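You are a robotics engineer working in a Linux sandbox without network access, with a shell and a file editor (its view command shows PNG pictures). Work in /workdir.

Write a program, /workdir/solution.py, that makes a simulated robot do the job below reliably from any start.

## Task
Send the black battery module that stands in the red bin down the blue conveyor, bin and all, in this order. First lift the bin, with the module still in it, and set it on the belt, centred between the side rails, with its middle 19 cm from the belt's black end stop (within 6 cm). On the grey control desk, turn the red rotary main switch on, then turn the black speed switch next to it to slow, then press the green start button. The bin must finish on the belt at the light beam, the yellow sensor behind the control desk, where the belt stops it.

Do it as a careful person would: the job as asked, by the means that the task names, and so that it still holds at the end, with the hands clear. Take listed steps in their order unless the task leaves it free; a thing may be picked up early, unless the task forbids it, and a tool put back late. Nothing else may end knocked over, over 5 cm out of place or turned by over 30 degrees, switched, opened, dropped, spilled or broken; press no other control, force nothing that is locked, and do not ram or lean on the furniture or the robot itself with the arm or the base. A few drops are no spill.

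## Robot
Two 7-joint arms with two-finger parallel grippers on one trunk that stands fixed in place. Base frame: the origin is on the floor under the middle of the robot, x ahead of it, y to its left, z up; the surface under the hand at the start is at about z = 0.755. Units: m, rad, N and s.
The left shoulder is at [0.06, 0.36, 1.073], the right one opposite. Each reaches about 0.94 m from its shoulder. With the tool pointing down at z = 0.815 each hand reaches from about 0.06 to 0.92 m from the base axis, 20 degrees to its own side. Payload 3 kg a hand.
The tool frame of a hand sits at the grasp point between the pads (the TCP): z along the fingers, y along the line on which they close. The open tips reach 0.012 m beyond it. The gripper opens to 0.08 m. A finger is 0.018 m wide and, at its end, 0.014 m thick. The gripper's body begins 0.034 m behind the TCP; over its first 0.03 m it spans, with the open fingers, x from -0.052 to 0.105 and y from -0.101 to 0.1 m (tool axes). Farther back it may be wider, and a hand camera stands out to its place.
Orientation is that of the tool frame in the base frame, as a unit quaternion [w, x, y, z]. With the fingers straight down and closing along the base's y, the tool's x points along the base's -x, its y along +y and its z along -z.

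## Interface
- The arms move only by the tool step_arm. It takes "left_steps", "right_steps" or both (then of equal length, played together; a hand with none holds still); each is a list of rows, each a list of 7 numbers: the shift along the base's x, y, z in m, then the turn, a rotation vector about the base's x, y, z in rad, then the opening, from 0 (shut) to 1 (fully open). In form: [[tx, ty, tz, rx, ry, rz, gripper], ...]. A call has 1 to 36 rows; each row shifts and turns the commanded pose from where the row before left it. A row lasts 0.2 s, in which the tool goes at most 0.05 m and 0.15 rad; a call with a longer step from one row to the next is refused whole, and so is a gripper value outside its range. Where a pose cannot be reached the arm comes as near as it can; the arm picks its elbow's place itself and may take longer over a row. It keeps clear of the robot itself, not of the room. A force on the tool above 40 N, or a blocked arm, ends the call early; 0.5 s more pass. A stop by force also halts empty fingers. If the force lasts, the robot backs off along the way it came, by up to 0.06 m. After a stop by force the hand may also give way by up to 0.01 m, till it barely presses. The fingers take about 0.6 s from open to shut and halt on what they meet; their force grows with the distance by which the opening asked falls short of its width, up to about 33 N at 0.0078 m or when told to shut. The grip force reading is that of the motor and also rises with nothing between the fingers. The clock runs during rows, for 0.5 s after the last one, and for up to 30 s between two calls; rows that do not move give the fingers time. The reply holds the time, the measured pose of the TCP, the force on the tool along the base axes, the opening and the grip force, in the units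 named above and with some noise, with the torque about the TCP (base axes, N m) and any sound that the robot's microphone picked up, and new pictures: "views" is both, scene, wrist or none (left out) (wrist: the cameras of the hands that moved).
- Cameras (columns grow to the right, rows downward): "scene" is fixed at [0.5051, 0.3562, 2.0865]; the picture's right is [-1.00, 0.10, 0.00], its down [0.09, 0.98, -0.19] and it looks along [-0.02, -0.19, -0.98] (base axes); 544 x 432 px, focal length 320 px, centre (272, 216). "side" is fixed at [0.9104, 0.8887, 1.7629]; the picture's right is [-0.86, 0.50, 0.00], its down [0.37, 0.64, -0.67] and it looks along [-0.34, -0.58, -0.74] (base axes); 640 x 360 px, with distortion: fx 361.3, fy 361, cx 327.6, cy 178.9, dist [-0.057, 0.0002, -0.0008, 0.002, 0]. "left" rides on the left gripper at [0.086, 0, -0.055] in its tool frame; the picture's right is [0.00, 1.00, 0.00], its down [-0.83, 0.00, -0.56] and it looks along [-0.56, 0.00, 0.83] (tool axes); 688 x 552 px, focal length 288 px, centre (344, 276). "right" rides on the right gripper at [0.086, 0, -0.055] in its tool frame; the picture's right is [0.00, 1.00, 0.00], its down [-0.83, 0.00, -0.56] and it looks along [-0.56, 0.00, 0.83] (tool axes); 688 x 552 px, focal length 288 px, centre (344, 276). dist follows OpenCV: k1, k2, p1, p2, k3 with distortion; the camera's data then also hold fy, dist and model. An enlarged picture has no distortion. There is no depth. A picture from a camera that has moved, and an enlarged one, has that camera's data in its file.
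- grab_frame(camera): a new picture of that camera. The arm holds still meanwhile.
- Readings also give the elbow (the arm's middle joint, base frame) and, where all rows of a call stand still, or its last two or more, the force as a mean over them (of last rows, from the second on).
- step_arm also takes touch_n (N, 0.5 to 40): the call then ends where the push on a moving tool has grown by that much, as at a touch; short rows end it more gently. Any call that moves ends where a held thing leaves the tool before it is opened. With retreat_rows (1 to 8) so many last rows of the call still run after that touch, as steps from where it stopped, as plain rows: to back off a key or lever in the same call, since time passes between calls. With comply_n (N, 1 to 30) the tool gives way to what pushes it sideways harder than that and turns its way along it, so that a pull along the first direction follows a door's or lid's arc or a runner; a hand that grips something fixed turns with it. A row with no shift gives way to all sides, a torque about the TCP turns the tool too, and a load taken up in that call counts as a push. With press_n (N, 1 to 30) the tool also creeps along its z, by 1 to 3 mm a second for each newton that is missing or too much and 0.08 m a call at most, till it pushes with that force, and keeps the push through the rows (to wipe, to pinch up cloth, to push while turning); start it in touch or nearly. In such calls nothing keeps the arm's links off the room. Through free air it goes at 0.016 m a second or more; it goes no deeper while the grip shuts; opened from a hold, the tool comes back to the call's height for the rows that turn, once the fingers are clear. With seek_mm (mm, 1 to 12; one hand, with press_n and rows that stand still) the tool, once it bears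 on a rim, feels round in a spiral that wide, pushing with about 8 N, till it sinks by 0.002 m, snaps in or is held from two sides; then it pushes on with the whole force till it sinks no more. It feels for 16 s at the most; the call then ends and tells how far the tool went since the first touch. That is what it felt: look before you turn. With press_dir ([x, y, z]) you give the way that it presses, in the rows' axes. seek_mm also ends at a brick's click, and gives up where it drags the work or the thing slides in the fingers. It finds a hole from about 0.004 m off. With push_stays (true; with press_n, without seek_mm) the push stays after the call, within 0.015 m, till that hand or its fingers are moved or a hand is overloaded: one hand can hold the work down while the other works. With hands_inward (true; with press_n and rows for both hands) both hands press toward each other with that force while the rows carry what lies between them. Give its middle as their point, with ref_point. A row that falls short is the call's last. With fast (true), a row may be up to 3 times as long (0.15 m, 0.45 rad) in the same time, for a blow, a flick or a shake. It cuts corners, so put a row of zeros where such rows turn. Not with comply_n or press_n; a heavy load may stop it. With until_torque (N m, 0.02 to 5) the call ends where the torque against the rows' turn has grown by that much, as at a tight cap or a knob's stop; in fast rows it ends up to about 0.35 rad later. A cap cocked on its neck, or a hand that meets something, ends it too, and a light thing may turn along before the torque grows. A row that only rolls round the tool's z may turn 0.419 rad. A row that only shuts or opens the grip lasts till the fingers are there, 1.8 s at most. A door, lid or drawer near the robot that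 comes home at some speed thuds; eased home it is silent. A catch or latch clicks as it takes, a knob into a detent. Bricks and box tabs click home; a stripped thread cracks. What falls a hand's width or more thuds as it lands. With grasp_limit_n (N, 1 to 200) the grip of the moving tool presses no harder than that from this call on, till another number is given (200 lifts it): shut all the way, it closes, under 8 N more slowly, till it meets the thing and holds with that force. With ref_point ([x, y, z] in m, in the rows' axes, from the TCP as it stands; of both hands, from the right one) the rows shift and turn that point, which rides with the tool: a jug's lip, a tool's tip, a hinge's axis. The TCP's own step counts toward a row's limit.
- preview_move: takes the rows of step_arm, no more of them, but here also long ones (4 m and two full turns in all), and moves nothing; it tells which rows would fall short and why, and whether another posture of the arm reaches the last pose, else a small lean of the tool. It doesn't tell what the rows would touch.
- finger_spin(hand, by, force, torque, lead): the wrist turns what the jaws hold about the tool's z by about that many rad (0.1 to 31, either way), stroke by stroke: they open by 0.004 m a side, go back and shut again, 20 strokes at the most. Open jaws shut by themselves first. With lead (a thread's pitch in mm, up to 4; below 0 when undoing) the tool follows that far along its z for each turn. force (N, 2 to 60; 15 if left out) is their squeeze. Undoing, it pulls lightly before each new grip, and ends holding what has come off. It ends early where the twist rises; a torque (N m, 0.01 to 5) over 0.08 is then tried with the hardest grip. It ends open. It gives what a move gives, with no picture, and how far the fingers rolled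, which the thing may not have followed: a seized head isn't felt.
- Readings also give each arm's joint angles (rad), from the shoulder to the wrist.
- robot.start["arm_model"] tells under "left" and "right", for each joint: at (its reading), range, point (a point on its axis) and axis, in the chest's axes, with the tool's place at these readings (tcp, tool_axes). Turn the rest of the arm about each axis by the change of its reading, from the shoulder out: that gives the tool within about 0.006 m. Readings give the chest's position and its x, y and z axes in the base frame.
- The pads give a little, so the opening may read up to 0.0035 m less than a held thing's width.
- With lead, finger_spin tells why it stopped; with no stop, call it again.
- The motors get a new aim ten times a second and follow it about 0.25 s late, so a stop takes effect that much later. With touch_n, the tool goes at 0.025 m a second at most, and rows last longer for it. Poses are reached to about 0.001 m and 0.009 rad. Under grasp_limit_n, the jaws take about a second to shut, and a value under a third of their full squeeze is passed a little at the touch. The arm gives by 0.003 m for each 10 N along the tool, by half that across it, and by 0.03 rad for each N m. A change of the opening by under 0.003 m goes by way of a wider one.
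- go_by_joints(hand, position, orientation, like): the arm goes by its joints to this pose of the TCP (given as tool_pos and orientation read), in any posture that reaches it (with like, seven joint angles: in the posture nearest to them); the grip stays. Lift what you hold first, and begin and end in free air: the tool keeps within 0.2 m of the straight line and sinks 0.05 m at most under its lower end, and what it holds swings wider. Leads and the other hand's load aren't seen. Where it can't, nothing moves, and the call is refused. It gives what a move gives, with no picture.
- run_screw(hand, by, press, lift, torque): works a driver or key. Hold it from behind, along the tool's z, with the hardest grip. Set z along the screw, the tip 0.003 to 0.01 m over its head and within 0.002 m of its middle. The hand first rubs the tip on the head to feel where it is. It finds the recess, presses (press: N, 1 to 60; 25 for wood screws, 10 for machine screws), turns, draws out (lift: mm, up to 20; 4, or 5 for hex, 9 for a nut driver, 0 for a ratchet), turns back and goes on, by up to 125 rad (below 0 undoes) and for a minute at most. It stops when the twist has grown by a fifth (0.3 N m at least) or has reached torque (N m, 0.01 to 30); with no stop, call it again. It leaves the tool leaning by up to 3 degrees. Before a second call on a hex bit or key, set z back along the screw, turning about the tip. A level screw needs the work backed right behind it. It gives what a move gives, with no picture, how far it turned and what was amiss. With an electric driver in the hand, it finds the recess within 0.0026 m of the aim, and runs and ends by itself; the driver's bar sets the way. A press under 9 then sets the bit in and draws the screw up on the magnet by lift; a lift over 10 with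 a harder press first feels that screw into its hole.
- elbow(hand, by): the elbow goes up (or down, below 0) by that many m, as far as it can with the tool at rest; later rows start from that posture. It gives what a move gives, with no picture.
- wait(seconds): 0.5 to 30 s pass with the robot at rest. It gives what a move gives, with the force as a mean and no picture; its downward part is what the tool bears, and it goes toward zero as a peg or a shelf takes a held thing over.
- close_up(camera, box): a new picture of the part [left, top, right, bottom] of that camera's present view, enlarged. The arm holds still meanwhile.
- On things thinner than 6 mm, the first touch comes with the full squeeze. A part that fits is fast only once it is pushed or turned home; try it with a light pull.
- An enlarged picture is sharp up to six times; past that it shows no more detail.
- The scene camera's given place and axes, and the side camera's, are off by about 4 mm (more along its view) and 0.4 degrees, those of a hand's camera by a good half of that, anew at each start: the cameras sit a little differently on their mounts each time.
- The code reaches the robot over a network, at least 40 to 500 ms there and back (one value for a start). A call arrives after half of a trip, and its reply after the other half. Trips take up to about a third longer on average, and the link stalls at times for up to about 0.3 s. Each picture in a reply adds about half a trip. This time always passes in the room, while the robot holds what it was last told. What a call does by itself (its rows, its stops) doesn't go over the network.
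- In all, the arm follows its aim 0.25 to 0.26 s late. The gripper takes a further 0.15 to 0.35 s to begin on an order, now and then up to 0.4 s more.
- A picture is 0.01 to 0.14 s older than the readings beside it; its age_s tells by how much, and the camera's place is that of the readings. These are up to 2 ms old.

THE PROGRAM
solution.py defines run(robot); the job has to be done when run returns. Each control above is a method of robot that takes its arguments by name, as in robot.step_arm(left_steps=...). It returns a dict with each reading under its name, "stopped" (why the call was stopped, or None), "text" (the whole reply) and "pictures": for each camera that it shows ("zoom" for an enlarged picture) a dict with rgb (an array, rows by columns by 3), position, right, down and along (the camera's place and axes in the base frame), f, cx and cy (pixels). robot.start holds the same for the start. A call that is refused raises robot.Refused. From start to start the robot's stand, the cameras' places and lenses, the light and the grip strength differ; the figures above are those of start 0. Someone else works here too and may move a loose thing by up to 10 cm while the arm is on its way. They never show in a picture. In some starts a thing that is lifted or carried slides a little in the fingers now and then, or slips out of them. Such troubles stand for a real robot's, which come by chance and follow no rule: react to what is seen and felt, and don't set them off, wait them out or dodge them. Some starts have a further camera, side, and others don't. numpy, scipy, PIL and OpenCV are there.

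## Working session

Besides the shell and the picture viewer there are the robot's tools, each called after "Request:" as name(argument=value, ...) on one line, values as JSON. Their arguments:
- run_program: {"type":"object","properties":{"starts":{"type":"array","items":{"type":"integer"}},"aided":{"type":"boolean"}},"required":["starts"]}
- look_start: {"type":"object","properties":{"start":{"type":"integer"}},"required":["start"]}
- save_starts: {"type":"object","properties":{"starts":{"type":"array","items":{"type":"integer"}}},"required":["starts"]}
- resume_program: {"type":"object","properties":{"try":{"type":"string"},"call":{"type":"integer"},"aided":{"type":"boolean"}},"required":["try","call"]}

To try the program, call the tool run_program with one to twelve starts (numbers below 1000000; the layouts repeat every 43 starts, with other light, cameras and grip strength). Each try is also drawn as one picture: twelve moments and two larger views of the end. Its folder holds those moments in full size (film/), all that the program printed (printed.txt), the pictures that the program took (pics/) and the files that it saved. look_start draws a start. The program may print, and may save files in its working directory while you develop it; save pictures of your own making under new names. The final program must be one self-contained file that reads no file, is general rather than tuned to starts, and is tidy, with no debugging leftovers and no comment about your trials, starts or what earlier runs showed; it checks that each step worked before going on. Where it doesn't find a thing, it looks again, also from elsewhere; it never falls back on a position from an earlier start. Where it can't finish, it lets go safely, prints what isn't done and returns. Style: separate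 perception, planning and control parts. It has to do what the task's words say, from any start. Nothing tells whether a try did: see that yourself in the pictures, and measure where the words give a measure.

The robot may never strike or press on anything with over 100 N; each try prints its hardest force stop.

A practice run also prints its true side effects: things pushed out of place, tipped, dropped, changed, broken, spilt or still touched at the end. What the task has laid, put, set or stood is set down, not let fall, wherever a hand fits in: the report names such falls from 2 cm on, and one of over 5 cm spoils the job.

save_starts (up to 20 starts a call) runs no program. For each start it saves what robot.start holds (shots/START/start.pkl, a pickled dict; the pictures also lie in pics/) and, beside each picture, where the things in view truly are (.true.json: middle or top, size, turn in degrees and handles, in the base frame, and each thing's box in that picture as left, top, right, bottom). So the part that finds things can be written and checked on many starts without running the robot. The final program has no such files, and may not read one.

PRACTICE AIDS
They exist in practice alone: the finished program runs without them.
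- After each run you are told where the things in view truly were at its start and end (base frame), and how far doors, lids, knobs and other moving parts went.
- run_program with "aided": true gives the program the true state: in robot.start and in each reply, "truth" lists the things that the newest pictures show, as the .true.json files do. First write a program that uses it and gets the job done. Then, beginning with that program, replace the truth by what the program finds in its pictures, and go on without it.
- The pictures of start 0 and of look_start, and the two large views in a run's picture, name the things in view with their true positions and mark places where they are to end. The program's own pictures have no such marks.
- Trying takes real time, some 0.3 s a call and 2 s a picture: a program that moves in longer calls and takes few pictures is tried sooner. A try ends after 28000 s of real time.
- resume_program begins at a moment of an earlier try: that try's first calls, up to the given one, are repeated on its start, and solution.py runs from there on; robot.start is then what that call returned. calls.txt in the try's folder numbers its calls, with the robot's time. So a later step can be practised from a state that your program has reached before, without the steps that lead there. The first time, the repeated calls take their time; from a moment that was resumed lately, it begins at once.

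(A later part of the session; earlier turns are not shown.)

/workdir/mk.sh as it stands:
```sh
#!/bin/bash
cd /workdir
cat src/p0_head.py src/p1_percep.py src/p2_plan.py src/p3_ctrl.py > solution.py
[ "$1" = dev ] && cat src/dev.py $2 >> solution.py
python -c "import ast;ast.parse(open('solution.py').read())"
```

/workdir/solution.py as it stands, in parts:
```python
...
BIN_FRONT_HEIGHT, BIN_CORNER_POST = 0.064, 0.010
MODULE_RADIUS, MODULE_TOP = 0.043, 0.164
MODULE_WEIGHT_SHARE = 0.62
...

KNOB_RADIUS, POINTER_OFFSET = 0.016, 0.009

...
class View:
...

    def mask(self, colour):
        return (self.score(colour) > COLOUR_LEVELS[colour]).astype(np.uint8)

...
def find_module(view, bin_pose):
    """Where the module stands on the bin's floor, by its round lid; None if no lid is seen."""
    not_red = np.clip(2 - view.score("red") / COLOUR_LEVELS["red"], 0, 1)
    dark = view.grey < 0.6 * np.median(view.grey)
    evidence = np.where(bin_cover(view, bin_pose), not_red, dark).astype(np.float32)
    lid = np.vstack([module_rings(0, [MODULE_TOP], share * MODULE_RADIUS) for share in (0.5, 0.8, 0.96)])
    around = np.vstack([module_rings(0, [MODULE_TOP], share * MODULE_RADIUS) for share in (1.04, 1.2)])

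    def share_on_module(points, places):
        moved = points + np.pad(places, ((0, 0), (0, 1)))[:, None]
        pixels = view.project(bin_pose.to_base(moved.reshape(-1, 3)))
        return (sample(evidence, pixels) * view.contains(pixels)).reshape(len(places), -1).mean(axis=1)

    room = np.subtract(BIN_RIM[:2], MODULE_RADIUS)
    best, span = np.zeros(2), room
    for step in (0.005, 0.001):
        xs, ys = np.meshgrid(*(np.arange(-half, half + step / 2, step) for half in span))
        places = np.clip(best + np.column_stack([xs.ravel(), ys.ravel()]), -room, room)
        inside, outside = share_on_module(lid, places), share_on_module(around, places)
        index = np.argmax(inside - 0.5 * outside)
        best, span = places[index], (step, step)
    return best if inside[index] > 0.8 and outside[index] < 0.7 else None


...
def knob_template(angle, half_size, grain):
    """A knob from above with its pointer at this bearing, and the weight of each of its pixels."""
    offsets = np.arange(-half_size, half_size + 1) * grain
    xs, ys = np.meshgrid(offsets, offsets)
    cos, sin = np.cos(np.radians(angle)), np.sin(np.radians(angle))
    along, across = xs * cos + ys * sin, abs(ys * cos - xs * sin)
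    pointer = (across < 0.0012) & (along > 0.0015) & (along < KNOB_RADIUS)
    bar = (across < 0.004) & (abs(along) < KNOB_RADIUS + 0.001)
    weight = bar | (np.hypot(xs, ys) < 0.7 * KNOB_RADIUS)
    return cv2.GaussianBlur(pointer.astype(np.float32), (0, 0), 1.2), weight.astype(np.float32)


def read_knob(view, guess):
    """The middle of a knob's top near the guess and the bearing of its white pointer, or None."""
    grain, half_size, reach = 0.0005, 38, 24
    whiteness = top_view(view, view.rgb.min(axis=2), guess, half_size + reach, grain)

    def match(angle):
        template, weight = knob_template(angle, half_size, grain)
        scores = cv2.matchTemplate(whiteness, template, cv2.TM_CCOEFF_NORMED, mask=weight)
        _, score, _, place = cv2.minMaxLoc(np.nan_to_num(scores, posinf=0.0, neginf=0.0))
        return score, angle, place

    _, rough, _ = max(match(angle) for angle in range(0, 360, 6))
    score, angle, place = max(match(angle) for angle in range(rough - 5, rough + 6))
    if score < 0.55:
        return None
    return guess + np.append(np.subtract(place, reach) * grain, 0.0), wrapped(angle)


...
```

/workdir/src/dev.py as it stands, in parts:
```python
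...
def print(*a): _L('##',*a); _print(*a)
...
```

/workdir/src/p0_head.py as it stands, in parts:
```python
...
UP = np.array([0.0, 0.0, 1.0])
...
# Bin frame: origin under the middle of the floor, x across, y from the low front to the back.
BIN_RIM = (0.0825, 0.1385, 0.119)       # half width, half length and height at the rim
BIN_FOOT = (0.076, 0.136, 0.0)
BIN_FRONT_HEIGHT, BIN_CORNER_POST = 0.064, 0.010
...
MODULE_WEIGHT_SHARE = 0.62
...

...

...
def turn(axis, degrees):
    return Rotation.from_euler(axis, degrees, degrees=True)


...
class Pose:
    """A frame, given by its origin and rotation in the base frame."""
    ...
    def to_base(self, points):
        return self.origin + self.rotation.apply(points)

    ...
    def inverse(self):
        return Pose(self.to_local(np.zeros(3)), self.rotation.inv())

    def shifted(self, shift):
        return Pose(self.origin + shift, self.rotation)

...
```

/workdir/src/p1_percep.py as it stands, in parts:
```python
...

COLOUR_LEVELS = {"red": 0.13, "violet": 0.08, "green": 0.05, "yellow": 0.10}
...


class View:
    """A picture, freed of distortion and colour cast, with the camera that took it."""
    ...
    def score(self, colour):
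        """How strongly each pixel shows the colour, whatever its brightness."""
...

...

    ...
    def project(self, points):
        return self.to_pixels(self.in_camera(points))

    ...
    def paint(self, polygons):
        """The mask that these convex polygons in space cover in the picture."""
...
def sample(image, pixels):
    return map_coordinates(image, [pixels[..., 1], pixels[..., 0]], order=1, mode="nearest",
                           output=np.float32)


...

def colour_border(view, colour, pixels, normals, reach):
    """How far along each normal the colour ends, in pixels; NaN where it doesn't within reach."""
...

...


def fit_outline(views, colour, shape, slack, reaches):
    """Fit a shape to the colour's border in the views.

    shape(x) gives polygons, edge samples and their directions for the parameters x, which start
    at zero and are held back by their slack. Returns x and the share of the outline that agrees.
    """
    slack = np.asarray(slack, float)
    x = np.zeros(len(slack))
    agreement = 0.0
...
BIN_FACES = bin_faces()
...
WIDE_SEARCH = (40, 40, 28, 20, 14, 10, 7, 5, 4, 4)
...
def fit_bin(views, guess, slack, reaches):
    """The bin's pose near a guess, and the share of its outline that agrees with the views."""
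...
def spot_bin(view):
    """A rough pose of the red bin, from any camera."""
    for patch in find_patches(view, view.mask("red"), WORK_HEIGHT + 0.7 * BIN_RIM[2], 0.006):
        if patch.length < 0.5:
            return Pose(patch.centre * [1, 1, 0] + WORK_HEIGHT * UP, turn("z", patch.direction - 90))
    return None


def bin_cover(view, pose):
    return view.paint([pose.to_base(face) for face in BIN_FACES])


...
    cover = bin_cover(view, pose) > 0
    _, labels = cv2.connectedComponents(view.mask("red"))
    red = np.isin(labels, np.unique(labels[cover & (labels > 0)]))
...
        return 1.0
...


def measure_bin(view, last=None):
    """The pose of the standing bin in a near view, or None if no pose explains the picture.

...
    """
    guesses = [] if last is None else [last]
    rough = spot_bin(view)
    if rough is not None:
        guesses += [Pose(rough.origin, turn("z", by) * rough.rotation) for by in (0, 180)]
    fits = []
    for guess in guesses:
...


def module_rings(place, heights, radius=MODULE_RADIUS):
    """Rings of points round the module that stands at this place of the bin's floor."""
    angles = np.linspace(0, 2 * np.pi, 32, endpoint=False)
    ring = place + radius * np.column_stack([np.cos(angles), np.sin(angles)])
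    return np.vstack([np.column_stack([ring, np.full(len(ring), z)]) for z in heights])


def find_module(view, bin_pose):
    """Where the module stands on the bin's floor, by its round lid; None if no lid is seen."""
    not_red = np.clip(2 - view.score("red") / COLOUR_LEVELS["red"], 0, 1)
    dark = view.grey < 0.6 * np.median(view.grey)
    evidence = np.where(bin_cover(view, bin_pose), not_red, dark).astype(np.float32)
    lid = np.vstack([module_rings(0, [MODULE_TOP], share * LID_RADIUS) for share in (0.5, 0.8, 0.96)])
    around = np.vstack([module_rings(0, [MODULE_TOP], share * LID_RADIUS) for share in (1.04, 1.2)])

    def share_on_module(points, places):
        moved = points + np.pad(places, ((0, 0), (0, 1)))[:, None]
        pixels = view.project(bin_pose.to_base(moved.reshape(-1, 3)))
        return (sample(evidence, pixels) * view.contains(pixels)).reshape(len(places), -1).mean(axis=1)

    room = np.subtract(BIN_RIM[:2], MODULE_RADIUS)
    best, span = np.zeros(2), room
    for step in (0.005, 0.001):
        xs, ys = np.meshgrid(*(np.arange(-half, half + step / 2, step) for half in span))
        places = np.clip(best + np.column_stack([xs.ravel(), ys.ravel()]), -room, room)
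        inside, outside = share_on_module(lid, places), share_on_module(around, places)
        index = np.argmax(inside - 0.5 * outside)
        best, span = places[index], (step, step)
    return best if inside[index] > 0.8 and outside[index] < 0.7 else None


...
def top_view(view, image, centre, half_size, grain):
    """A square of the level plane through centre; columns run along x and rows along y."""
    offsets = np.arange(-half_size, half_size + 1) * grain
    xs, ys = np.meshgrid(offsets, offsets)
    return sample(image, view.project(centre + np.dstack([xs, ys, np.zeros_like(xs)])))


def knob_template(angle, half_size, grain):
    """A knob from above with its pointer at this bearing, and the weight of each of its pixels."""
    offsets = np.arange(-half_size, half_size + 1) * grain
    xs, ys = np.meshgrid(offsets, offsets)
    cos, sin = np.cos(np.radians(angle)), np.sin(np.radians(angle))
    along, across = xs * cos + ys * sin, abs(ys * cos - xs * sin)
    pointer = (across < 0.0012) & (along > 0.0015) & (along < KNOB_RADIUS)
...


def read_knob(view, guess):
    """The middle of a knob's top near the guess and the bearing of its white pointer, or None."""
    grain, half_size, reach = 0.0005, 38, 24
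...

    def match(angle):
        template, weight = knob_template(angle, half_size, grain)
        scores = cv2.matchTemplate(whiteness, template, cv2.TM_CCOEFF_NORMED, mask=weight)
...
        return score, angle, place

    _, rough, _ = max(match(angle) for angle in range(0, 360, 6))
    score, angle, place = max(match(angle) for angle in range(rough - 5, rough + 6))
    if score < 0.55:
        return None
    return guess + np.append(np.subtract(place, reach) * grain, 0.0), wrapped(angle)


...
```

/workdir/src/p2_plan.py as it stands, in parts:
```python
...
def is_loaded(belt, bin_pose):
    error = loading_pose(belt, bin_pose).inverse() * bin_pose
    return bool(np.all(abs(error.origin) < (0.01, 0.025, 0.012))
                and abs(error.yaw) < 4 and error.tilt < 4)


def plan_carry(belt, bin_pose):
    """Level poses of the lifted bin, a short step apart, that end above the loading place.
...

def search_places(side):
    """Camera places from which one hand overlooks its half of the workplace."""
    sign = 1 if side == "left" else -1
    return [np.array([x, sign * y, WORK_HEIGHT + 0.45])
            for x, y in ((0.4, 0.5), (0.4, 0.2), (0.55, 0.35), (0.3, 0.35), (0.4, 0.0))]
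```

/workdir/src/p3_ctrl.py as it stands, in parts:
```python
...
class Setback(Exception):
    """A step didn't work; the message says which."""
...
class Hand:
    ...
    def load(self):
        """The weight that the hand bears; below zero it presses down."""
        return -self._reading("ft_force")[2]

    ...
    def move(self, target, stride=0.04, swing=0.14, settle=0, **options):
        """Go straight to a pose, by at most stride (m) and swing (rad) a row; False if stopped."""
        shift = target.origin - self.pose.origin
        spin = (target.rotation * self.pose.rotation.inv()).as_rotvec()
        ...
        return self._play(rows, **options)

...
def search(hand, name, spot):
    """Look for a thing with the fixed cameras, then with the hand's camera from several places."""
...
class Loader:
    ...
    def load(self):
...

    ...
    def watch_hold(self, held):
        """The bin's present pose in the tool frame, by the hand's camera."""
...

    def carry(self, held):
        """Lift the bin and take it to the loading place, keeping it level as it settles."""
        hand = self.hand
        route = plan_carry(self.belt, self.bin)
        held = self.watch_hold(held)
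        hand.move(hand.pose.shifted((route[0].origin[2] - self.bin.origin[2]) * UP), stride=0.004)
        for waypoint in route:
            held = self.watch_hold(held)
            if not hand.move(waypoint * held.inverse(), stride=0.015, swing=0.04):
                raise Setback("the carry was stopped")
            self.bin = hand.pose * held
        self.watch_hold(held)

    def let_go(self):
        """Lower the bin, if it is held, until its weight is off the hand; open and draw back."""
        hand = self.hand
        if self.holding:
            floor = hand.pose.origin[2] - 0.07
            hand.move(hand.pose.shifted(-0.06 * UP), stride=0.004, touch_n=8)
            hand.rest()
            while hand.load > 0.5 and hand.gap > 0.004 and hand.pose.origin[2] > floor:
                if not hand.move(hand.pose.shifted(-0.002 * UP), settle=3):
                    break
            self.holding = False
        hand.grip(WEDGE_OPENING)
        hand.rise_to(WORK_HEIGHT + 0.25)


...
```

View /workdir/pics/g.png

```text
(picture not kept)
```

```bash
cd /workdir; python - <<'EOF'
s=open('src/p1_percep.py').read()
a=s.index('def colour_border'); b=s.index('def fit_outline')
s=s[:a]+'''def colour_border(view, colour, pixels, normals, reach):
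    """How far along each normal the colour ends, in pixels; NaN where it doesn't within reach."""
    def profiles(steps):
        return sample(view.score(colour), pixels[:, None] + steps[..., None] * normals[:, None])

    steps = np.arange(-reach - 2, reach + 4.0)
    coloured = profiles(steps[None]) > FAINT * COLOUR_LEVELS[colour]
    falls = coloured[:, :-3] & coloured[:, 1:-2] & ~coloured[:, 2:-1] & ~coloured[:, 3:]
    last = steps[1 + np.where(falls, abs(steps[1:-2]), np.inf).argmin(axis=1)]
    slope = profiles(last[:, None] + np.arange(-3.0, 3.0))
    filled = np.clip(slope / (slope.max(axis=1, keepdims=True) + 1e-9), 0, 1)
    filled = np.maximum.accumulate(filled[:, ::-1], axis=1).sum(axis=1)
    return np.where(falls.any(axis=1), last - 3.5 + filled, np.nan)


'''+s[b:]
s=s.replace('''"yellow": 0.10}
''','''"yellow": 0.10}
FAINT = 0.35                            # share of its level that a colour keeps under glare
''')
s=s.replace('''    def mask(self, colour):
        return (self.score(colour) > COLOUR_LEVELS[colour]).astype(np.uint8)''','''    def mask(self, colour, share=1.0):
        return (self.score(colour) > share * COLOUR_LEVELS[colour]).astype(np.uint8)''')
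a=s.index('def measure_bin'); b=s.index('def module_rings')
s=s[:a]+'''def bin_cover(view, pose):
    return view.paint([pose.to_base(face) for face in BIN_FACES])


def bin_mismatch(view, pose):
    """The red that spills over the bin's outline, and what is bright but not red inside it,
    as a share of the bin's area in the picture."""
    cover = bin_cover(view, pose) > 0
    _, labels = cv2.connectedComponents(view.mask("red"))
    red = np.isin(labels, np.unique(labels[cover & (labels > 0)]))
    if red.sum() <= 0.35 * cover.sum():
        return 1.0
    hollow = cover & (view.mask("red", FAINT) == 0) & (view.grey > 0.6 * np.median(view.grey))
    return ((red & ~cover).sum() + hollow.sum()) / cover.sum()


def measure_bin(view, last=None):
    """The pose of the standing bin in a near view, or None if no pose explains the picture.

    The bin is taken to stand level unless a tilt explains the picture clearly better.
    """
    guesses = [] if last is None else [last]
    rough = spot_bin(view)
    if rough is not None:
        guesses += [Pose(rough.origin, turn("z", by) * rough.rotation) for by in (0, 180)]
    fits = []
    for guess in guesses:
        upright = Pose(guess.origin, turn("z", guess.yaw))
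        level = fit_bin([view], upright, (0.05, 0.05, 0.02, 1e-4, 1e-4, 0.3), WIDE_SEARCH)
        start = guess if guess.tilt > 1 else level[0]
        tilted = fit_bin([view], start, (0.03, 0.03, 0.03, 0.15, 0.15, 0.1), WIDE_SEARCH)
        for (pose, agreement), handicap in ((level, 0.0), (tilted, 0.12)):
            mismatch = bin_mismatch(view, pose)
            if agreement > 0.45 and mismatch < 0.25 and pose.tilt < 25:
                fits.append((agreement - 5 * mismatch - handicap, pose))
    return max(fits, key=lambda fit: fit[0])[1] if fits else None


'''+s[b:]
s=s.replace('share * MODULE_RADIUS) for share in (0.5, 0.8, 0.96)','share * LID_RADIUS) for share in (0.5, 0.8, 0.96)').replace('share * MODULE_RADIUS) for share in (1.04, 1.2)','share * LID_RADIUS) for share in (1.04, 1.2)')
s=s.replace('''    bar = (across < 0.004) & (abs(along) < KNOB_RADIUS + 0.001)
    weight = bar | (np.hypot(xs, ys) < 0.7 * KNOB_RADIUS)
    return cv2.GaussianBlur(pointer.astype(np.float32), (0, 0), 1.2), weight.astype(np.float32)''','''    bar = (across < 0.0036) & (abs(along) < KNOB_RADIUS - 0.001)
    return cv2.GaussianBlur(pointer.astype(np.float32), (0, 0), 1.2), bar.astype(np.float32)''')
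s=s.replace('''    whiteness = top_view(view, view.rgb.min(axis=2), guess, half_size + reach, grain)''','''    whiteness = np.maximum(2 * view.rgb.min(axis=2) - view.rgb.max(axis=2), 0)
    whiteness = top_view(view, whiteness, guess, half_size + reach, grain)''')
s=s.replace('''        _, score, _, place = cv2.minMaxLoc(np.nan_to_num(scores, posinf=0.0, neginf=0.0))''','''        _, score, _, place = cv2.minMaxLoc(np.where(abs(scores) <= 1, scores, 0))''')
open('src/p1_percep.py','w').write(s)
s=open('src/p0_head.py').read()
s=s.replace('MODULE_RADIUS, MODULE_TOP = 0.043, 0.164','MODULE_RADIUS, LID_RADIUS, MODULE_TOP = 0.043, 0.039, 0.164').replace('KNOB_RADIUS, POINTER_OFFSET = 0.016, 0.009','KNOB_RADIUS = 0.016')
open('src/p0_head.py','w').write(s)
EOF
python t2.py; python t4.py; python t3.py | grep -E "binfit|binang|mod|main|speed"
```

```text
44
[0.0817 0.0804 0.1387 0.1389 0.1378 0.1311 0.1186 0.0629 0.0082] 0.6581447331656888
[0.0822 0.0817 0.139  0.1361 0.1319 0.1295 0.1141 0.0646 0.0093] 0.6337448559670782
[0.0822 0.0804 0.1393 0.1382 0.136  0.1316 0.119  0.0819 0.0105] 0.6787969425058159
runs/004_start0/v1.pkl (array([0.5787, 0.5976, 0.7666]), array([ 0. , -0. ,  0.1])) [0.0025 0.0695] 0.1
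runs/004_start0/v2.pkl (array([0.5761, 0.5984, 0.7655]), array([-0., -0., -0.])) [0.0045 0.0665] 0.09
runs/004_start0/v3.pkl (array([0.5805, 0.5986, 0.7675]), array([-0. ,  0. ,  0.1])) [-0.0005  0.0575] 0.12
runs/013_start0/pics/003_left.png (array([0.5759, 0.6037, 0.7727]), array([ 0. , -0. ,  1.3])) [-0.0005  0.0645] 0.11
runs/013_start5/pics/003_left.png (array([0.5727, 0.6601, 0.7815]), array([0. , 0. , 0.8])) [-0.0005  0.0635] 0.1
runs/013_start5/pics/023_left.png (array([0.5755, 0.648 , 0.7757]), array([ 0. , -0. , -2.9])) [-0.0035  0.0705] 0.1
Desk(main_switch=array([ 0.50079209, -0.53487974,  0.775     ]), speed_switch=array([ 0.50404251, -0.46983418,  0.775     ]), start_button=array([ 0.50172925, -0.27377361,  0.775     ]))
(array([ 0.5055, -0.54  ,  0.783 ]), 44.0) 0.26
(array([ 0.5055, -0.47  ,  0.783 ]), -45.0) 0.23
(array([ 0.5055, -0.395 ,  0.783 ]), -45.0) 0.23
Desk(main_switch=array([ 0.50487548, -0.53977931,  0.775     ]), speed_switch=array([ 0.50533503, -0.47096318,  0.775     ]), start_button=array([ 0.50602919, -0.2929073 ,  0.775     ]))
(array([ 0.5045, -0.54  ,  0.783 ]), 44.0) 0.23
(array([ 0.5045, -0.47  ,  0.783 ]), -45.0) 0.24
(array([ 0.505, -0.396,  0.783]), -45.0) 0.24
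('left', 'binang') 37 mean [-0.4  0.  -0.5] sd [0.8 0.9 0.5] max [2.2 2.3 1.5] [43 20  9] 
('left', 'binfit') 37 mean [-2.6 -1.4  0.3] sd [3.  1.7 3.2] max [8.2 4.4 6.8] [37 25 27] 
('left', 'mod') 36 mean [-5.4 -5.2  0. ] sd [5.6 8.  0. ] max [19.5 45.5  0. ] [14  0  0] 
('right', 'main') 60 mean [ 0.8  0.2 -1.7] sd [2.2 2.1 1.8] max [5.5 5.  5. ] [34  8 15] []
('right', 'speed') 60 mean [0.5 0.4 0.1] sd [2.2 2.  0.4] max [5.  4.5 3. ] [ 4 15 32] []
```

```bash
cd /workdir; sed -i 's/BIN_RIM = (0.0825, 0.1385, 0.119) /BIN_RIM = (0.082, 0.139, 0.119)   /; s/BIN_FOOT = (0.076, 0.136, 0.0)/BIN_FOOT = (0.081, 0.133, 0.0)/; s/BIN_CORNER_POST = 0.064, 0.010/BIN_CORNER_POST = 0.064, 0.009/' src/p0_head.py; python t4.py | head -6; python t3.py | grep -E "binfit|binang|mod"; ./mk.sh dev
```

```text
runs/004_start0/v1.pkl (array([0.5826, 0.5971, 0.769 ]), array([ 0.1, -2.2,  0.2])) [0.003 0.067] 0.09
runs/004_start0/v2.pkl (array([0.5773, 0.6243, 0.771 ]), array([  -0.,   -0., -180.])) [ 0.001 -0.042] 0.09
runs/004_start0/v3.pkl (array([0.5805, 0.6   , 0.7686]), array([-0. , -0. ,  0.1])) [-2.68882139e-17  5.20000000e-02] 0.09
runs/013_start0/pics/003_left.png (array([0.5803, 0.5989, 0.7678]), array([0. , 0. , 0.3])) [-0.001  0.069] 0.09
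runs/013_start5/pics/003_left.png (array([0.5771, 0.6551, 0.7766]), array([0. , 0. , 0.1])) [-0.008  0.069] 0.09
runs/013_start5/pics/023_left.png (array([0.5767, 0.6475, 0.7755]), array([ 0. ,  0. , -2.5])) [-0.004  0.071] 0.1
('left', 'binang') 37 mean [-0.  -0.   0.1] sd [0.  0.  0.2] max [0.  0.  0.5] [40 52 22] 
('left', 'binfit') 37 mean [ 0.5 -1.6 -0.3] sd [2.7 1.9 3.3] max [6.6 5.  7. ] [19  4 52] 
('left', 'mod') 36 mean [-7.8 -3.1  0. ] sd [6.8 4.7 0. ] max [22. 15.  0.] [ 0 14  0] 
```

Request:
run_program(starts=[5], aided=true)

```text
start 5: the program ran to its end; ended at 370 s after 256 calls; force stops 0; side effects: none; picture: runs/014_start5/film.png
truly, at the start (base frame, m): reject bin middle [0.58, 0.65, 0.831], turned 0.0 degrees; conveyor loading spot top [0.835, 0.23, 0.76], turned -90.0 degrees; bench main switch middle [0.505, -0.49, 0.769], turned to -45.0 degrees (shut -45.0, open 45.0); belt speed switch middle [0.505, -0.42, 0.769], turned to 45.0 degrees (shut -45.0, open 45.0); belt start button middle [0.505, -0.21, 0.765], slid to -0.0 (shut 0.0, open 0.004); conveyor light beam top [0.835, -0.37, 0.76], turned -90.0 degrees; test button middle [0.525, -0.05, 0.75], slid to -0.0 (shut 0.0, open 0.004); bench emergency stop middle [0.6, -0.47, 0.789], slid to 0.0 (shut 0.0, open 0.008); belt direction switch middle [0.505, -0.345, 0.769], turned to 45.0 degrees (shut -45.0, open 45.0); belt stop button middle [0.505, -0.27, 0.765], slid to -0.0 (shut 0.0, open 0.004)
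truly, at the end (base frame, m): reject bin middle [0.834, 0.237, 0.82], turned 1.0 degrees; conveyor loading spot top [0.835, 0.23, 0.76], turned -90.0 degrees; bench main switch middle [0.505, -0.49, 0.769], turned to -45.0 degrees (shut -45.0, open 45.0); belt speed switch middle [0.505, -0.42, 0.769], turned to 45.0 degrees (shut -45.0, open 45.0); belt start button middle [0.505, -0.21, 0.765], slid to -0.0 (shut 0.0, open 0.004); conveyor light beam top [0.835, -0.37, 0.76], turned -90.0 degrees; battery module middle [0.829, 0.307, 0.844], turned -89.0 degrees; bench emergency stop middle [0.6, -0.47, 0.789], slid to 0.0 (shut 0.0, open 0.008); belt direction switch middle [0.505, -0.345, 0.769], turned to 45.0 degrees (shut -45.0, open 45.0); belt stop button middle [0.505, -0.27, 0.765], slid to -0.0 (shut 0.0, open 0.004); rag middle [0.62, 0.31, 0.708], its own corners [[0.557, 0.374, 0.706], [0.556, 0.368, 0.708], [0.56, 0.368, 0.709], [0.563, 0.372, 0.711]], 27% lying open
truly, parts that move: bench main switch turns from -45 (shut) to 45 (open) degrees: -45 at the start, -45 to -45 on the way, -45 at the end; belt speed switch turns from -45 (shut) to 45 (open) degrees: 45 at the start, 45 to 45 on the way, 45 at the end; belt start button slides from 0 (shut) to 4 (open) mm: -0 at the start, -0 to -0 on the way, -0 at the end; test button slides from 0 (shut) to 4 (open) mm: -0 at the start, -0 to -0 on the way, -0 at the end; bench emergency stop slides from 0 (shut) to 8 (open) mm: 0 at the start, 0 to 0 on the way, 0 at the end; belt direction switch turns from -45 (shut) to 45 (open) degrees: 45 at the start, 45 to 45 on the way, 45 at the end; belt stop button slides from 0 (shut) to 4 (open) mm: -0 at the start, -0 to -0 on the way, -0 at the end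; charger switch turns from -45 (shut) to 45 (open) degrees: -45 at the start, -45 to -45 on the way, -45 at the end
Trying again: the bin doesn't stand at the loading place.
Trying again: the bin doesn't stand at the loading place.
Trying again: the bin doesn't stand at the loading place.
Trying again: the bin doesn't stand at the loading place.
Trying again: the bin doesn't stand at the loading place.
Trying again: the bin doesn't stand at the loading place.
Trying again: the bin doesn't stand at the loading place.
Stopped: the bin doesn't stand at the loading place. Not done: set the bin on the belt; turn the main switch on; turn the speed switch to slow; send the bin to the light beam.
```

```bash
cd /workdir; grep -v " pic " runs/014_start5/log.txt | head -75 | cut -c1-215; echo ...; grep -E "measure_bin|##" runs/014_start5/log.txt | tail -12 | cut -c1-200
```

```text
2 step l t 3.9 p [0.8676, 0.3149, 1.1081] F [-0.2, -0.5, 0.7] M [0.02, -0.03, 0.02] gap 0.0799 0.1  
4 step l t 6.3 p [0.8684, 0.3129, 0.9559] F [0.0, 0.3, 0.1] M [0.01, 0.02, 0.0] gap 0.0799 0.0  
   = measure_belt [0.8336, 0.4298, 0.7573] rot [0.0, 0.0, 0.3] hw 0.1166
7 step l t 8.8 p [0.8679, 0.314, 1.0048] F [0.1, 0.4, 0.0] M [0.04, 0.02, 0.02] gap 0.0799 0.0  
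8 step l t 12.1 p [0.5808, 0.6497, 1.0488] F [0.4, -1.5, -0.1] M [0.02, 0.01, 0.07] gap 0.0799 0.1  
   = measure_bin c [0.5779, 0.6501, 0.8411] rot [0.0, 0.0, 0.3] foot 0.781 TRUE c [0.58, 0.65, 0.831] yaw 0.0 tilt 0 foot 0.771 mod [0.58, 0.72, 0.855]
10 step l t 14.9 p [0.5812, 0.6495, 1.0487] F [-1.1, 0.0, -0.4] M [0.05, 0.03, -0.01] gap 0.048 0.1  
   = measure_bin c [0.5779, 0.6501, 0.8411] rot [0.0, 0.0, 0.3] foot 0.781 TRUE c [0.58, 0.65, 0.831] yaw 0.0 tilt 0 foot 0.771 mod [0.58, 0.72, 0.855]
   = find_module [-0.001  0.071]
   = plan_grasp [0.4937 0.6776 0.8681]
12 step l t 17.3 p [0.4939, 0.678, 1.0091] F [0.6, 0.5, 0.9] M [-0.01, -0.03, -0.02] gap 0.048 0.2  
   = measure_bin c [0.5777, 0.6522, 0.8356] rot [0.0, 0.0, 0.2] foot 0.776 TRUE c [0.58, 0.65, 0.831] yaw 0.0 tilt 0 foot 0.771 mod [0.58, 0.72, 0.855]
   = find_module [-0.002  0.071]
   = plan_grasp [0.4936 0.6799 0.8626]
14 step l t 19.5 p [0.494, 0.6789, 0.9281] F [0.0, -0.1, 0.3] M [0.01, 0.04, 0.03] gap 0.048 0.0  
   = measure_bin c [0.578, 0.6519, 0.834] rot [0.0, 0.0, 0.2] foot 0.774 TRUE c [0.58, 0.65, 0.831] yaw 0.0 tilt 0 foot 0.771 mod [0.58, 0.72, 0.855]
   = plan_grasp [0.494  0.6797 0.8609]
16 step l t 21.4 p [0.4949, 0.6795, 0.9199] F [-0.3, 0.4, 0.1] M [0.01, 0.0, 0.0] gap 0.048 0.0  
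17 step l t 25.5 p [0.492, 0.6812, 0.8556] F [0.7, -0.7, -0.1] M [0.0, 0.0, 0.0] gap 0.048 0.1 {'touch_n': 4} stopped in row 15 (left hand): the force on the tool changed by as much as was asked; the commanded 
18 step l t 27.6 p [0.491, 0.6806, 0.8585] F [-1.0, 0.7, 6.5] M [-0.46, 0.83, 0.14] gap 0.0115 21.4  
   = watch_hold c [0.573, 0.6511, 0.8355] rot [-0.2, -0.4, -1.1] foot 0.775 grip-in-bin [-0.0824, 0.0278, 0.0837] TRUE c [0.575, 0.649, 0.832] yaw -1.0 tilt 1 foot 0.771 mod [0.575, 0.719, 0.856]
20 step l t 30.7 p [0.4908, 0.6793, 0.8777] F [0.0, -0.3, -8.3] M [-0.11, 0.88, -0.02] gap 0.0114 21.6  
   = watch_hold c [0.5727, 0.6483, 0.8561] rot [-0.3, -1.0, -2.4] foot 0.794 grip-in-bin [-0.0828, 0.0274, 0.0833] TRUE c [0.574, 0.646, 0.853] yaw -2.0 tilt 2 foot 0.79 mod [0.576, 0.716, 0.877]
22 step l t 33.5 p [0.4973, 0.6799, 0.8799] F [-0.5, 1.0, -10.2] M [-0.15, 0.83, 0.0] gap 0.0115 20.9  
   = watch_hold c [0.5787, 0.6513, 0.8561] rot [0.5, -0.3, -0.1] foot 0.795 grip-in-bin [-0.0814, 0.0286, 0.0839] TRUE c [0.581, 0.65, 0.853] yaw 0.0 tilt 1 foot 0.791 mod [0.581, 0.72, 0.877]
24 step l t 35.9 p [0.5467, 0.68, 0.8788] F [0.6, -0.9, -10.6] M [-0.17, 0.88, -0.02] gap 0.0116 21.0  
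   = watch_hold c [0.6291, 0.6531, 0.855] rot [-0.0, 0.3, 0.3] foot 0.795 grip-in-bin [-0.0823, 0.0273, 0.0834] TRUE c [0.631, 0.651, 0.852] yaw 0.0 tilt 0 foot 0.792 mod [0.63, 0.721, 0.876]
26 step l t 39.0 p [0.5978, 0.6789, 0.8836] F [0.2, 0.1, -10.0] M [-0.2, 0.86, 0.01] gap 0.0115 20.8  
   = watch_hold c [0.6808, 0.6513, 0.8585] rot [-0.1, 0.5, 0.2] foot 0.798 grip-in-bin [-0.0831, 0.0279, 0.0844] TRUE c [0.683, 0.649, 0.855] yaw 0.0 tilt 0 foot 0.795 mod [0.682, 0.719, 0.879]
28 step l t 41.2 p [0.6498, 0.6809, 0.8811] F [-1.0, -0.1, -11.1] M [-0.18, 0.81, -0.02] gap 0.0115 21.0  
   = watch_hold c [0.7325, 0.6531, 0.8577] rot [-0.2, 0.0, 0.3] foot 0.797 grip-in-bin [-0.0826, 0.0281, 0.0835] TRUE c [0.734, 0.651, 0.854] yaw 0.0 tilt 0 foot 0.793 mod [0.733, 0.721, 0.878]
30 step l t 44.3 p [0.6975, 0.6804, 0.8797] F [0.0, -0.5, -10.2] M [-0.18, 0.84, -0.01] gap 0.0123 21.0  
   = watch_hold c [0.7805, 0.6545, 0.8523] rot [-1.7, 1.0, 1.7] foot 0.787 grip-in-bin [-0.0827, 0.0275, 0.0868] TRUE c [0.782, 0.652, 0.85] yaw 2.0 tilt 1 foot 0.786 mod [0.78, 0.723, 0.872]
32 step l t 46.4 p [0.7015, 0.6473, 0.8856] F [-0.2, 0.1, -9.8] M [-0.14, 0.83, -0.01] gap 0.0124 20.8  
   = watch_hold c [0.7836, 0.6202, 0.8587] rot [0.1, 0.4, 0.1] foot 0.798 grip-in-bin [-0.0822, 0.0274, 0.0863] TRUE c [0.786, 0.618, 0.855] yaw 0.0 tilt 0 foot 0.794 mod [0.785, 0.688, 0.88]
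34 step l t 49.1 p [0.7162, 0.6017, 0.8831] F [0.4, -0.3, -10.6] M [-0.14, 0.86, -0.01] gap 0.0121 20.9  
   = watch_hold c [0.7994, 0.5742, 0.8569] rot [0.4, 0.0, 0.0] foot 0.796 grip-in-bin [-0.0832, 0.0277, 0.086] TRUE c [0.801, 0.572, 0.854] yaw 0.0 tilt 1 foot 0.791 mod [0.8, 0.642, 0.878]
36 step l t 51.6 p [0.7355, 0.5554, 0.8835] F [0.5, -0.8, -9.9] M [-0.15, 0.83, 0.01] gap 0.0125 20.9  
   = watch_hold c [0.8181, 0.5283, 0.8572] rot [-0.1, 0.2, 0.1] foot 0.797 grip-in-bin [-0.0826, 0.0273, 0.0861] TRUE c [0.82, 0.526, 0.854] yaw 0.0 tilt 0 foot 0.793 mod [0.819, 0.596, 0.878]
38 step l t 53.8 p [0.744, 0.5229, 0.8832] F [0.1, -0.1, -10.3] M [-0.14, 0.84, -0.02] gap 0.0126 20.9  
   = watch_hold c [0.8266, 0.4952, 0.857] rot [-0.0, 0.2, 0.1] foot 0.797 grip-in-bin [-0.0826, 0.0278, 0.0859] TRUE c [0.828, 0.493, 0.854] yaw 0.0 tilt 0 foot 0.793 mod [0.828, 0.563, 0.878]
40 step l t 55.9 p [0.75, 0.4881, 0.8841] F [-0.3, 0.3, -10.5] M [-0.17, 0.82, 0.03] gap 0.0126 21.1  
   = watch_hold c [0.8332, 0.4608, 0.8576] rot [-0.2, 0.2, 0.5] foot 0.797 grip-in-bin [-0.0831, 0.0279, 0.0863] TRUE c [0.835, 0.458, 0.854] yaw 0.0 tilt 0 foot 0.794 mod [0.834, 0.529, 0.878]
42 step l t 58.2 p [0.7512, 0.4324, 0.8834] F [0.4, -0.1, -10.8] M [-0.17, 0.85, -0.02] gap 0.0126 21.4  
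   = watch_hold c [0.834, 0.4051, 0.8574] rot [0.2, -0.2, 0.0] foot 0.797 grip-in-bin [-0.0827, 0.0274, 0.0861] TRUE c [0.836, 0.403, 0.854] yaw 0.0 tilt 1 foot 0.792 mod [0.835, 0.473, 0.879]
44 step l t 60.5 p [0.7514, 0.3769, 0.883] F [-0.3, 0.8, -10.5] M [-0.2, 0.85, -0.05] gap 0.0127 21.3  
   = watch_hold c [0.8341, 0.3496, 0.8576] rot [-0.3, 0.5, 0.1] foot 0.796 grip-in-bin [-0.0829, 0.0273, 0.0848] TRUE c [0.836, 0.347, 0.854] yaw 0.0 tilt 0 foot 0.793 mod [0.835, 0.417, 0.878]
46 step l t 62.8 p [0.7512, 0.3227, 0.8833] F [0.1, 0.3, -10.3] M [-0.17, 0.83, -0.01] gap 0.0127 21.5  
   = watch_hold c [0.8353, 0.2962, 0.8574] rot [-0.3, 0.2, 0.7] foot 0.796 grip-in-bin [-0.0839, 0.0273, 0.0858] TRUE c [0.836, 0.292, 0.854] yaw 0.0 tilt 1 foot 0.792 mod [0.835, 0.363, 0.879]
48 step l t 65.1 p [0.7504, 0.265, 0.8833] F [-0.8, -0.1, -10.3] M [-0.19, 0.8, -0.03] gap 0.0138 21.2  
   = watch_hold c [0.8325, 0.238, 0.8509] rot [-0.8, 1.5, 1.8] foot 0.787 grip-in-bin [-0.0821, 0.029, 0.0906] TRUE c [0.834, 0.236, 0.848] yaw 1.0 tilt 2 foot 0.783 mod [0.832, 0.307, 0.871]
50 step l t 67.0 p [0.7516, 0.2684, 0.8875] F [-0.8, -0.9, -9.9] M [-0.17, 0.86, -0.04] gap 0.0138 21.3  
   = watch_hold c [0.8341, 0.2392, 0.8561] rot [-0.4, -0.3, 0.5] foot 0.795 grip-in-bin [-0.0821, 0.0297, 0.0921] TRUE c [0.836, 0.238, 0.854] yaw 0.0 tilt 1 foot 0.793 mod [0.835, 0.309, 0.878]
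52 step l t 70.9 p [0.7506, 0.2692, 0.8529] F [1.0, -0.6, -9.0] M [-0.1, 0.8, -0.03] gap 0.0139 21.3 {'touch_n': 8} stopped in row 12 (left hand): the force on the tool changed by as much as was asked; the commanded
53 wait l t 72.3 p [0.7508, 0.2692, 0.853] F [0.7, -0.1, -9.8] M [-0.11, 0.76, -0.07] gap 0.0139 21.4 {'seconds': 0.5} 
54 step l t 74.1 p [0.7509, 0.2692, 0.8529] F [0.8, -0.8, -5.9] M [-0.06, 0.63, -0.17] gap 0.0138 21.1  
55 step l t 75.8 p [0.7508, 0.2692, 0.8529] F [1.4, -1.2, 1.3] M [-0.23, 0.75, -0.1] gap 0.0138 20.9  
56 step l t 79.5 p [0.7495, 0.2698, 0.8524] F [0.1, -0.3, 0.6] M [0.01, -0.04, -0.01] gap 0.0483 0.1  
57 step l t 81.8 p [0.751, 0.2709, 1.0001] F [0.7, 0.3, -1.3] M [-0.05, -0.04, -0.04] gap 0.0483 0.0  
58 step l t 83.5 p [0.8303, 0.2247, 1.0876] F [0.1, -0.1, 0.6] M [-0.03, 0.03, 0.01] gap 0.0483 0.0  
   = measure_bin c [0.8325, 0.2391, 0.8317] rot [0.0, 0.0, 0.5] foot 0.772 TRUE c [0.835, 0.239, 0.82] yaw 0.0 tilt 0 foot 0.76 mod [0.834, 0.31, 0.844]
## Trying again: the bin doesn't stand at the loading place.
60 step l t 85.9 p [0.83, 0.2245, 1.0878] F [-0.7, 0.0, 0.0] M [-0.02, -0.01, -0.04] gap 0.0483 0.0  
   = measure_bin c [0.8324, 0.2392, 0.8316] rot [0.0, 0.0, 0.5] foot 0.772 TRUE c [0.835, 0.239, 0.82] yaw 0.0 tilt 0 foot 0.76 mod [0.834, 0.31, 0.844]
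   = find_module [-0.001  0.072]
   = plan_grasp [0.7482 0.2665 0.8585]
62 step l t 88.5 p [0.7479, 0.2685, 0.9989] F [-0.2, -0.7, 0.3] M [0.0, 0.03, -0.03] gap 0.0483 0.1  
   = measure_bin c [0.8341, 0.2417, 0.8235] rot [0.0, -0.0, 0.3] foot 0.764 TRUE c [0.835, 0.239, 0.82] yaw 0.0 tilt 0 foot 0.76 mod [0.834, 0.31, 0.844]
   = find_module [-0.003  0.071]
   = plan_grasp [0.75   0.2673 0.8505]
64 step l t 90.8 p [0.7511, 0.2663, 0.9169] F [0.1, 0.0, 0.4] M [0.01, -0.04, 0.01] gap 0.0483 0.1  
   = measure_bin c [0.8338, 0.2418, 0.8232] rot [-0.0, -0.0, 0.3] foot 0.763 TRUE c [0.835, 0.239, 0.82] yaw 0.0 tilt 0 foot 0.76 mod [0.834, 0.31, 0.844]
   = plan_grasp [0.7497 0.2673 0.8502]
66 step l t 92.7 p [0.7489, 0.2677, 0.9095] F [0.6, -1.1, 0.2] M [0.02, 0.04, -0.01] gap 0.0483 0.0  
67 step l t 96.6 p [0.7492, 0.2671, 0.8456] F [0.2, 0.3, 0.2] M [0.0, -0.01, -0.01] gap 0.0483 0.0 {'touch_n': 4} stopped in row 15 (left hand): the force on the tool changed by as much as was asked; the commanded 
...
   = measure_bin c [0.832, 0.2383, 0.8312] rot [0.0, 0.0, 1.9] foot 0.771 TRUE c [0.835, 0.238, 0.82] yaw 2.0 tilt 0 foot 0.76 mod [0.83, 0.309, 0.844]
## Trying again: the bin doesn't stand at the loading place.
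   = measure_bin c [0.8321, 0.2383, 0.8312] rot [0.0, 0.0, 1.9] foot 0.771 TRUE c [0.835, 0.238, 0.82] yaw 2.0 tilt 0 foot 0.76 mod [0.83, 0.309, 0.844]
   = measure_bin c [0.8331, 0.2404, 0.8235] rot [0.0, -0.0, 1.7] foot 0.763 TRUE c [0.835, 0.238, 0.82] yaw 2.0 tilt 0 foot 0.76 mod [0.83, 0.309, 0.844]
   = measure_bin c [0.8331, 0.2407, 0.8236] rot [-0.0, -0.0, 1.8] foot 0.764 TRUE c [0.835, 0.238, 0.82] yaw 2.0 tilt 0 foot 0.76 mod [0.83, 0.309, 0.844]
   = measure_bin c [0.8309, 0.2359, 0.8322] rot [0.0, -0.0, 0.5] foot 0.772 TRUE c [0.834, 0.236, 0.82] yaw 0.0 tilt 0 foot 0.76 mod [0.831, 0.307, 0.844]
## Trying again: the bin doesn't stand at the loading place.
   = measure_bin c [0.8308, 0.2358, 0.8322] rot [0.0, -0.0, 0.4] foot 0.772 TRUE c [0.834, 0.236, 0.82] yaw 0.0 tilt 0 foot 0.76 mod [0.831, 0.307, 0.844]
   = measure_bin c [0.8326, 0.2385, 0.8237] rot [0.0, -0.0, 0.4] foot 0.764 TRUE c [0.834, 0.236, 0.82] yaw 0.0 tilt 0 foot 0.76 mod [0.831, 0.307, 0.844]
   = measure_bin c [0.8329, 0.2384, 0.8232] rot [-0.0, 0.0, 0.6] foot 0.763 TRUE c [0.834, 0.236, 0.82] yaw 0.0 tilt 0 foot 0.76 mod [0.831, 0.307, 0.844]
   = measure_bin c [0.8311, 0.2362, 0.832] rot [0.0, -0.0, 0.8] foot 0.772 TRUE c [0.834, 0.237, 0.82] yaw 1.0 tilt 0 foot 0.76 mod [0.829, 0.307, 0.844]
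## Stopped: the bin doesn't stand at the loading place. Not done: set the bin on the belt; turn the main switch on; turn the speed switch to slow; send the bin to the light beam.
```

```bash
cd /workdir; cat > hold.py <<'EOF'
import sys,re
for f in sys.argv[1:]:
    print(f); line=''
    for l in open(f):
        m=re.search(r'watch_hold c \[(.*?)\] rot \[(.*?)\] foot (\S+) grip-in-bin \[(.*?)\](?: TRUE c \[(.*?)\] yaw (\S+) tilt (\S+) foot (\S+))?',l)
        if m:
            g=[float(x) for x in m[4].split(',')]; r=[float(x) for x in m[2].split(',')]
            line+=' %d/%d/%s'%(round(g[2]*1000),round((r[0]**2+r[1]**2)**.5),(m[8] or m[3])[2:].ljust(3,'0'))
        elif l.startswith('##'): print('  ',line,l.strip()[:90]); line=''
EOF
python hold.py runs/014_start5/log.txt; cat > t5.py <<'EOF'
from t1 import *
import glob
fs=sorted(glob.glob('runs/014_start5/pics/*_left.png'))[1:4]; print(fs)
ims=[]
for f in fs:
    v=View(geo.load(f),480); im=np.clip(v.rgb[:,:,::-1]*1.2,0,255).astype(np.uint8).copy()
    for x in np.linspace(.72,.95,12):
        for y,z,c in((.42,.76,(0,255,0)),(.44,.78,(0,255,255))): cv2.circle(im,tuple(np.round(v.project([x,y,z])).astype(int)),1,c,-1)
    ims.append(im[:400,60:620])
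cv2.imwrite('pics/g.png',np.hstack(ims))
EOF
python t5.py
```

```text
runs/014_start5/log.txt
    84/0/771 83/1/790 84/1/791 83/0/792 84/1/795 84/0/793 87/2/786 86/0/794 86/0/791 86/0/793 86/0/793 86/0/794 86/0/792 85/1/793 86/0/792 91/2/783 92/0/793 ## Trying again: the bin doesn't stand at the loading place.
    87/2/760 88/2/778 87/0/780 87/1/780 86/0/778 86/0/781 ## Trying again: the bin doesn't stand at the loading place.
    87/1/760 86/2/780 86/0/778 86/0/778 86/0/779 86/0/780 ## Trying again: the bin doesn't stand at the loading place.
    87/2/760 87/3/760 105/1/760 105/7/762 107/1/774 107/0/778 ## Trying again: the bin doesn't stand at the loading place.
    87/2/760 87/2/776 87/0/782 87/0/779 87/0/779 87/0/780 ## Trying again: the bin doesn't stand at the loading place.
    86/1/760 88/2/777 86/0/782 87/0/778 86/1/780 87/0/778 ## Trying again: the bin doesn't stand at the loading place.
    86/2/760 87/3/774 86/1/780 87/0/780 87/0/780 87/0/780 ## Trying again: the bin doesn't stand at the loading place.
    88/2/760 87/2/778 87/0/779 87/0/779 87/0/779 87/0/778 ## Stopped: the bin doesn't stand at the loading place. Not done: set the bin on the belt;
['runs/014_start5/pics/003_left.png', 'runs/014_start5/pics/006_left.png', 'runs/014_start5/pics/010_left.png']
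```

View /workdir/pics/g.png

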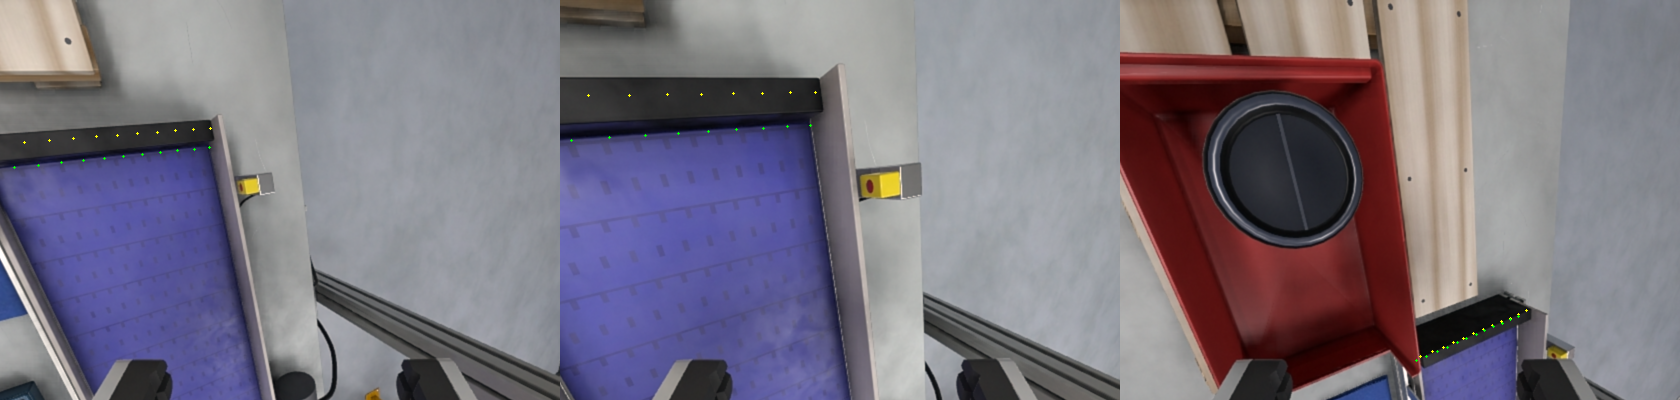

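```bash
cd /workdir; python - <<'EOF'
s=open('src/p2_plan.py').read()
s=s.replace('(0.01, 0.025, 0.012)','(0.01, 0.025, 0.03)')
s=s.replace('''def search_places(side):''','''def hold_is_failing(first, now):
    """Whether the bin has slid or swung too far in the fingers; both poses are in the tool frame."""
    slide = np.linalg.norm(now.inverse().origin - first.inverse().origin)
    return slide > 0.012 or np.degrees((now.rotation * first.rotation.inv()).magnitude()) > 10


def search_places(side):''')
open('src/p2_plan.py','w').write(s)
s=open('src/p3_ctrl.py').read()
a=s.index('    def carry(self, held):'); b=s.index('    def let_go')
s=s[:a]+'''    def bring_bin(self, waypoint, held):
        """Move the held bin to a pose; returns its pose in the tool frame afterwards."""
        if not self.hand.move(waypoint * held.inverse(), stride=0.015, swing=0.04):
            raise Setback("the carry was stopped")
        return self.watch_hold(held)

    def carry(self, held):
        """Lift the bin and take it to the loading place, keeping it level as it settles.

        If the hold is failing while the way back is the shorter, the bin is taken back.
        """
        hand = self.hand
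        route = plan_carry(self.belt, self.bin)
        rise = route[0].origin[2] - self.bin.origin[2]
        first = self.watch_hold(held)
        hand.move(hand.pose.shifted(rise * UP), stride=0.004)
        held = self.watch_hold(first)
        for index, waypoint in enumerate(route):
            if index < len(route) / 3 and hold_is_failing(first, held):
                for earlier in reversed(route[:index - 1] if index else []):
                    held = self.bring_bin(earlier, held)
                raise Setback("the bin slid in the fingers")
            held = self.bring_bin(waypoint, held)

'''+s[b:]
open('src/p3_ctrl.py','w').write(s)
EOF
./mk.sh dev
```

```text
(no output)
```

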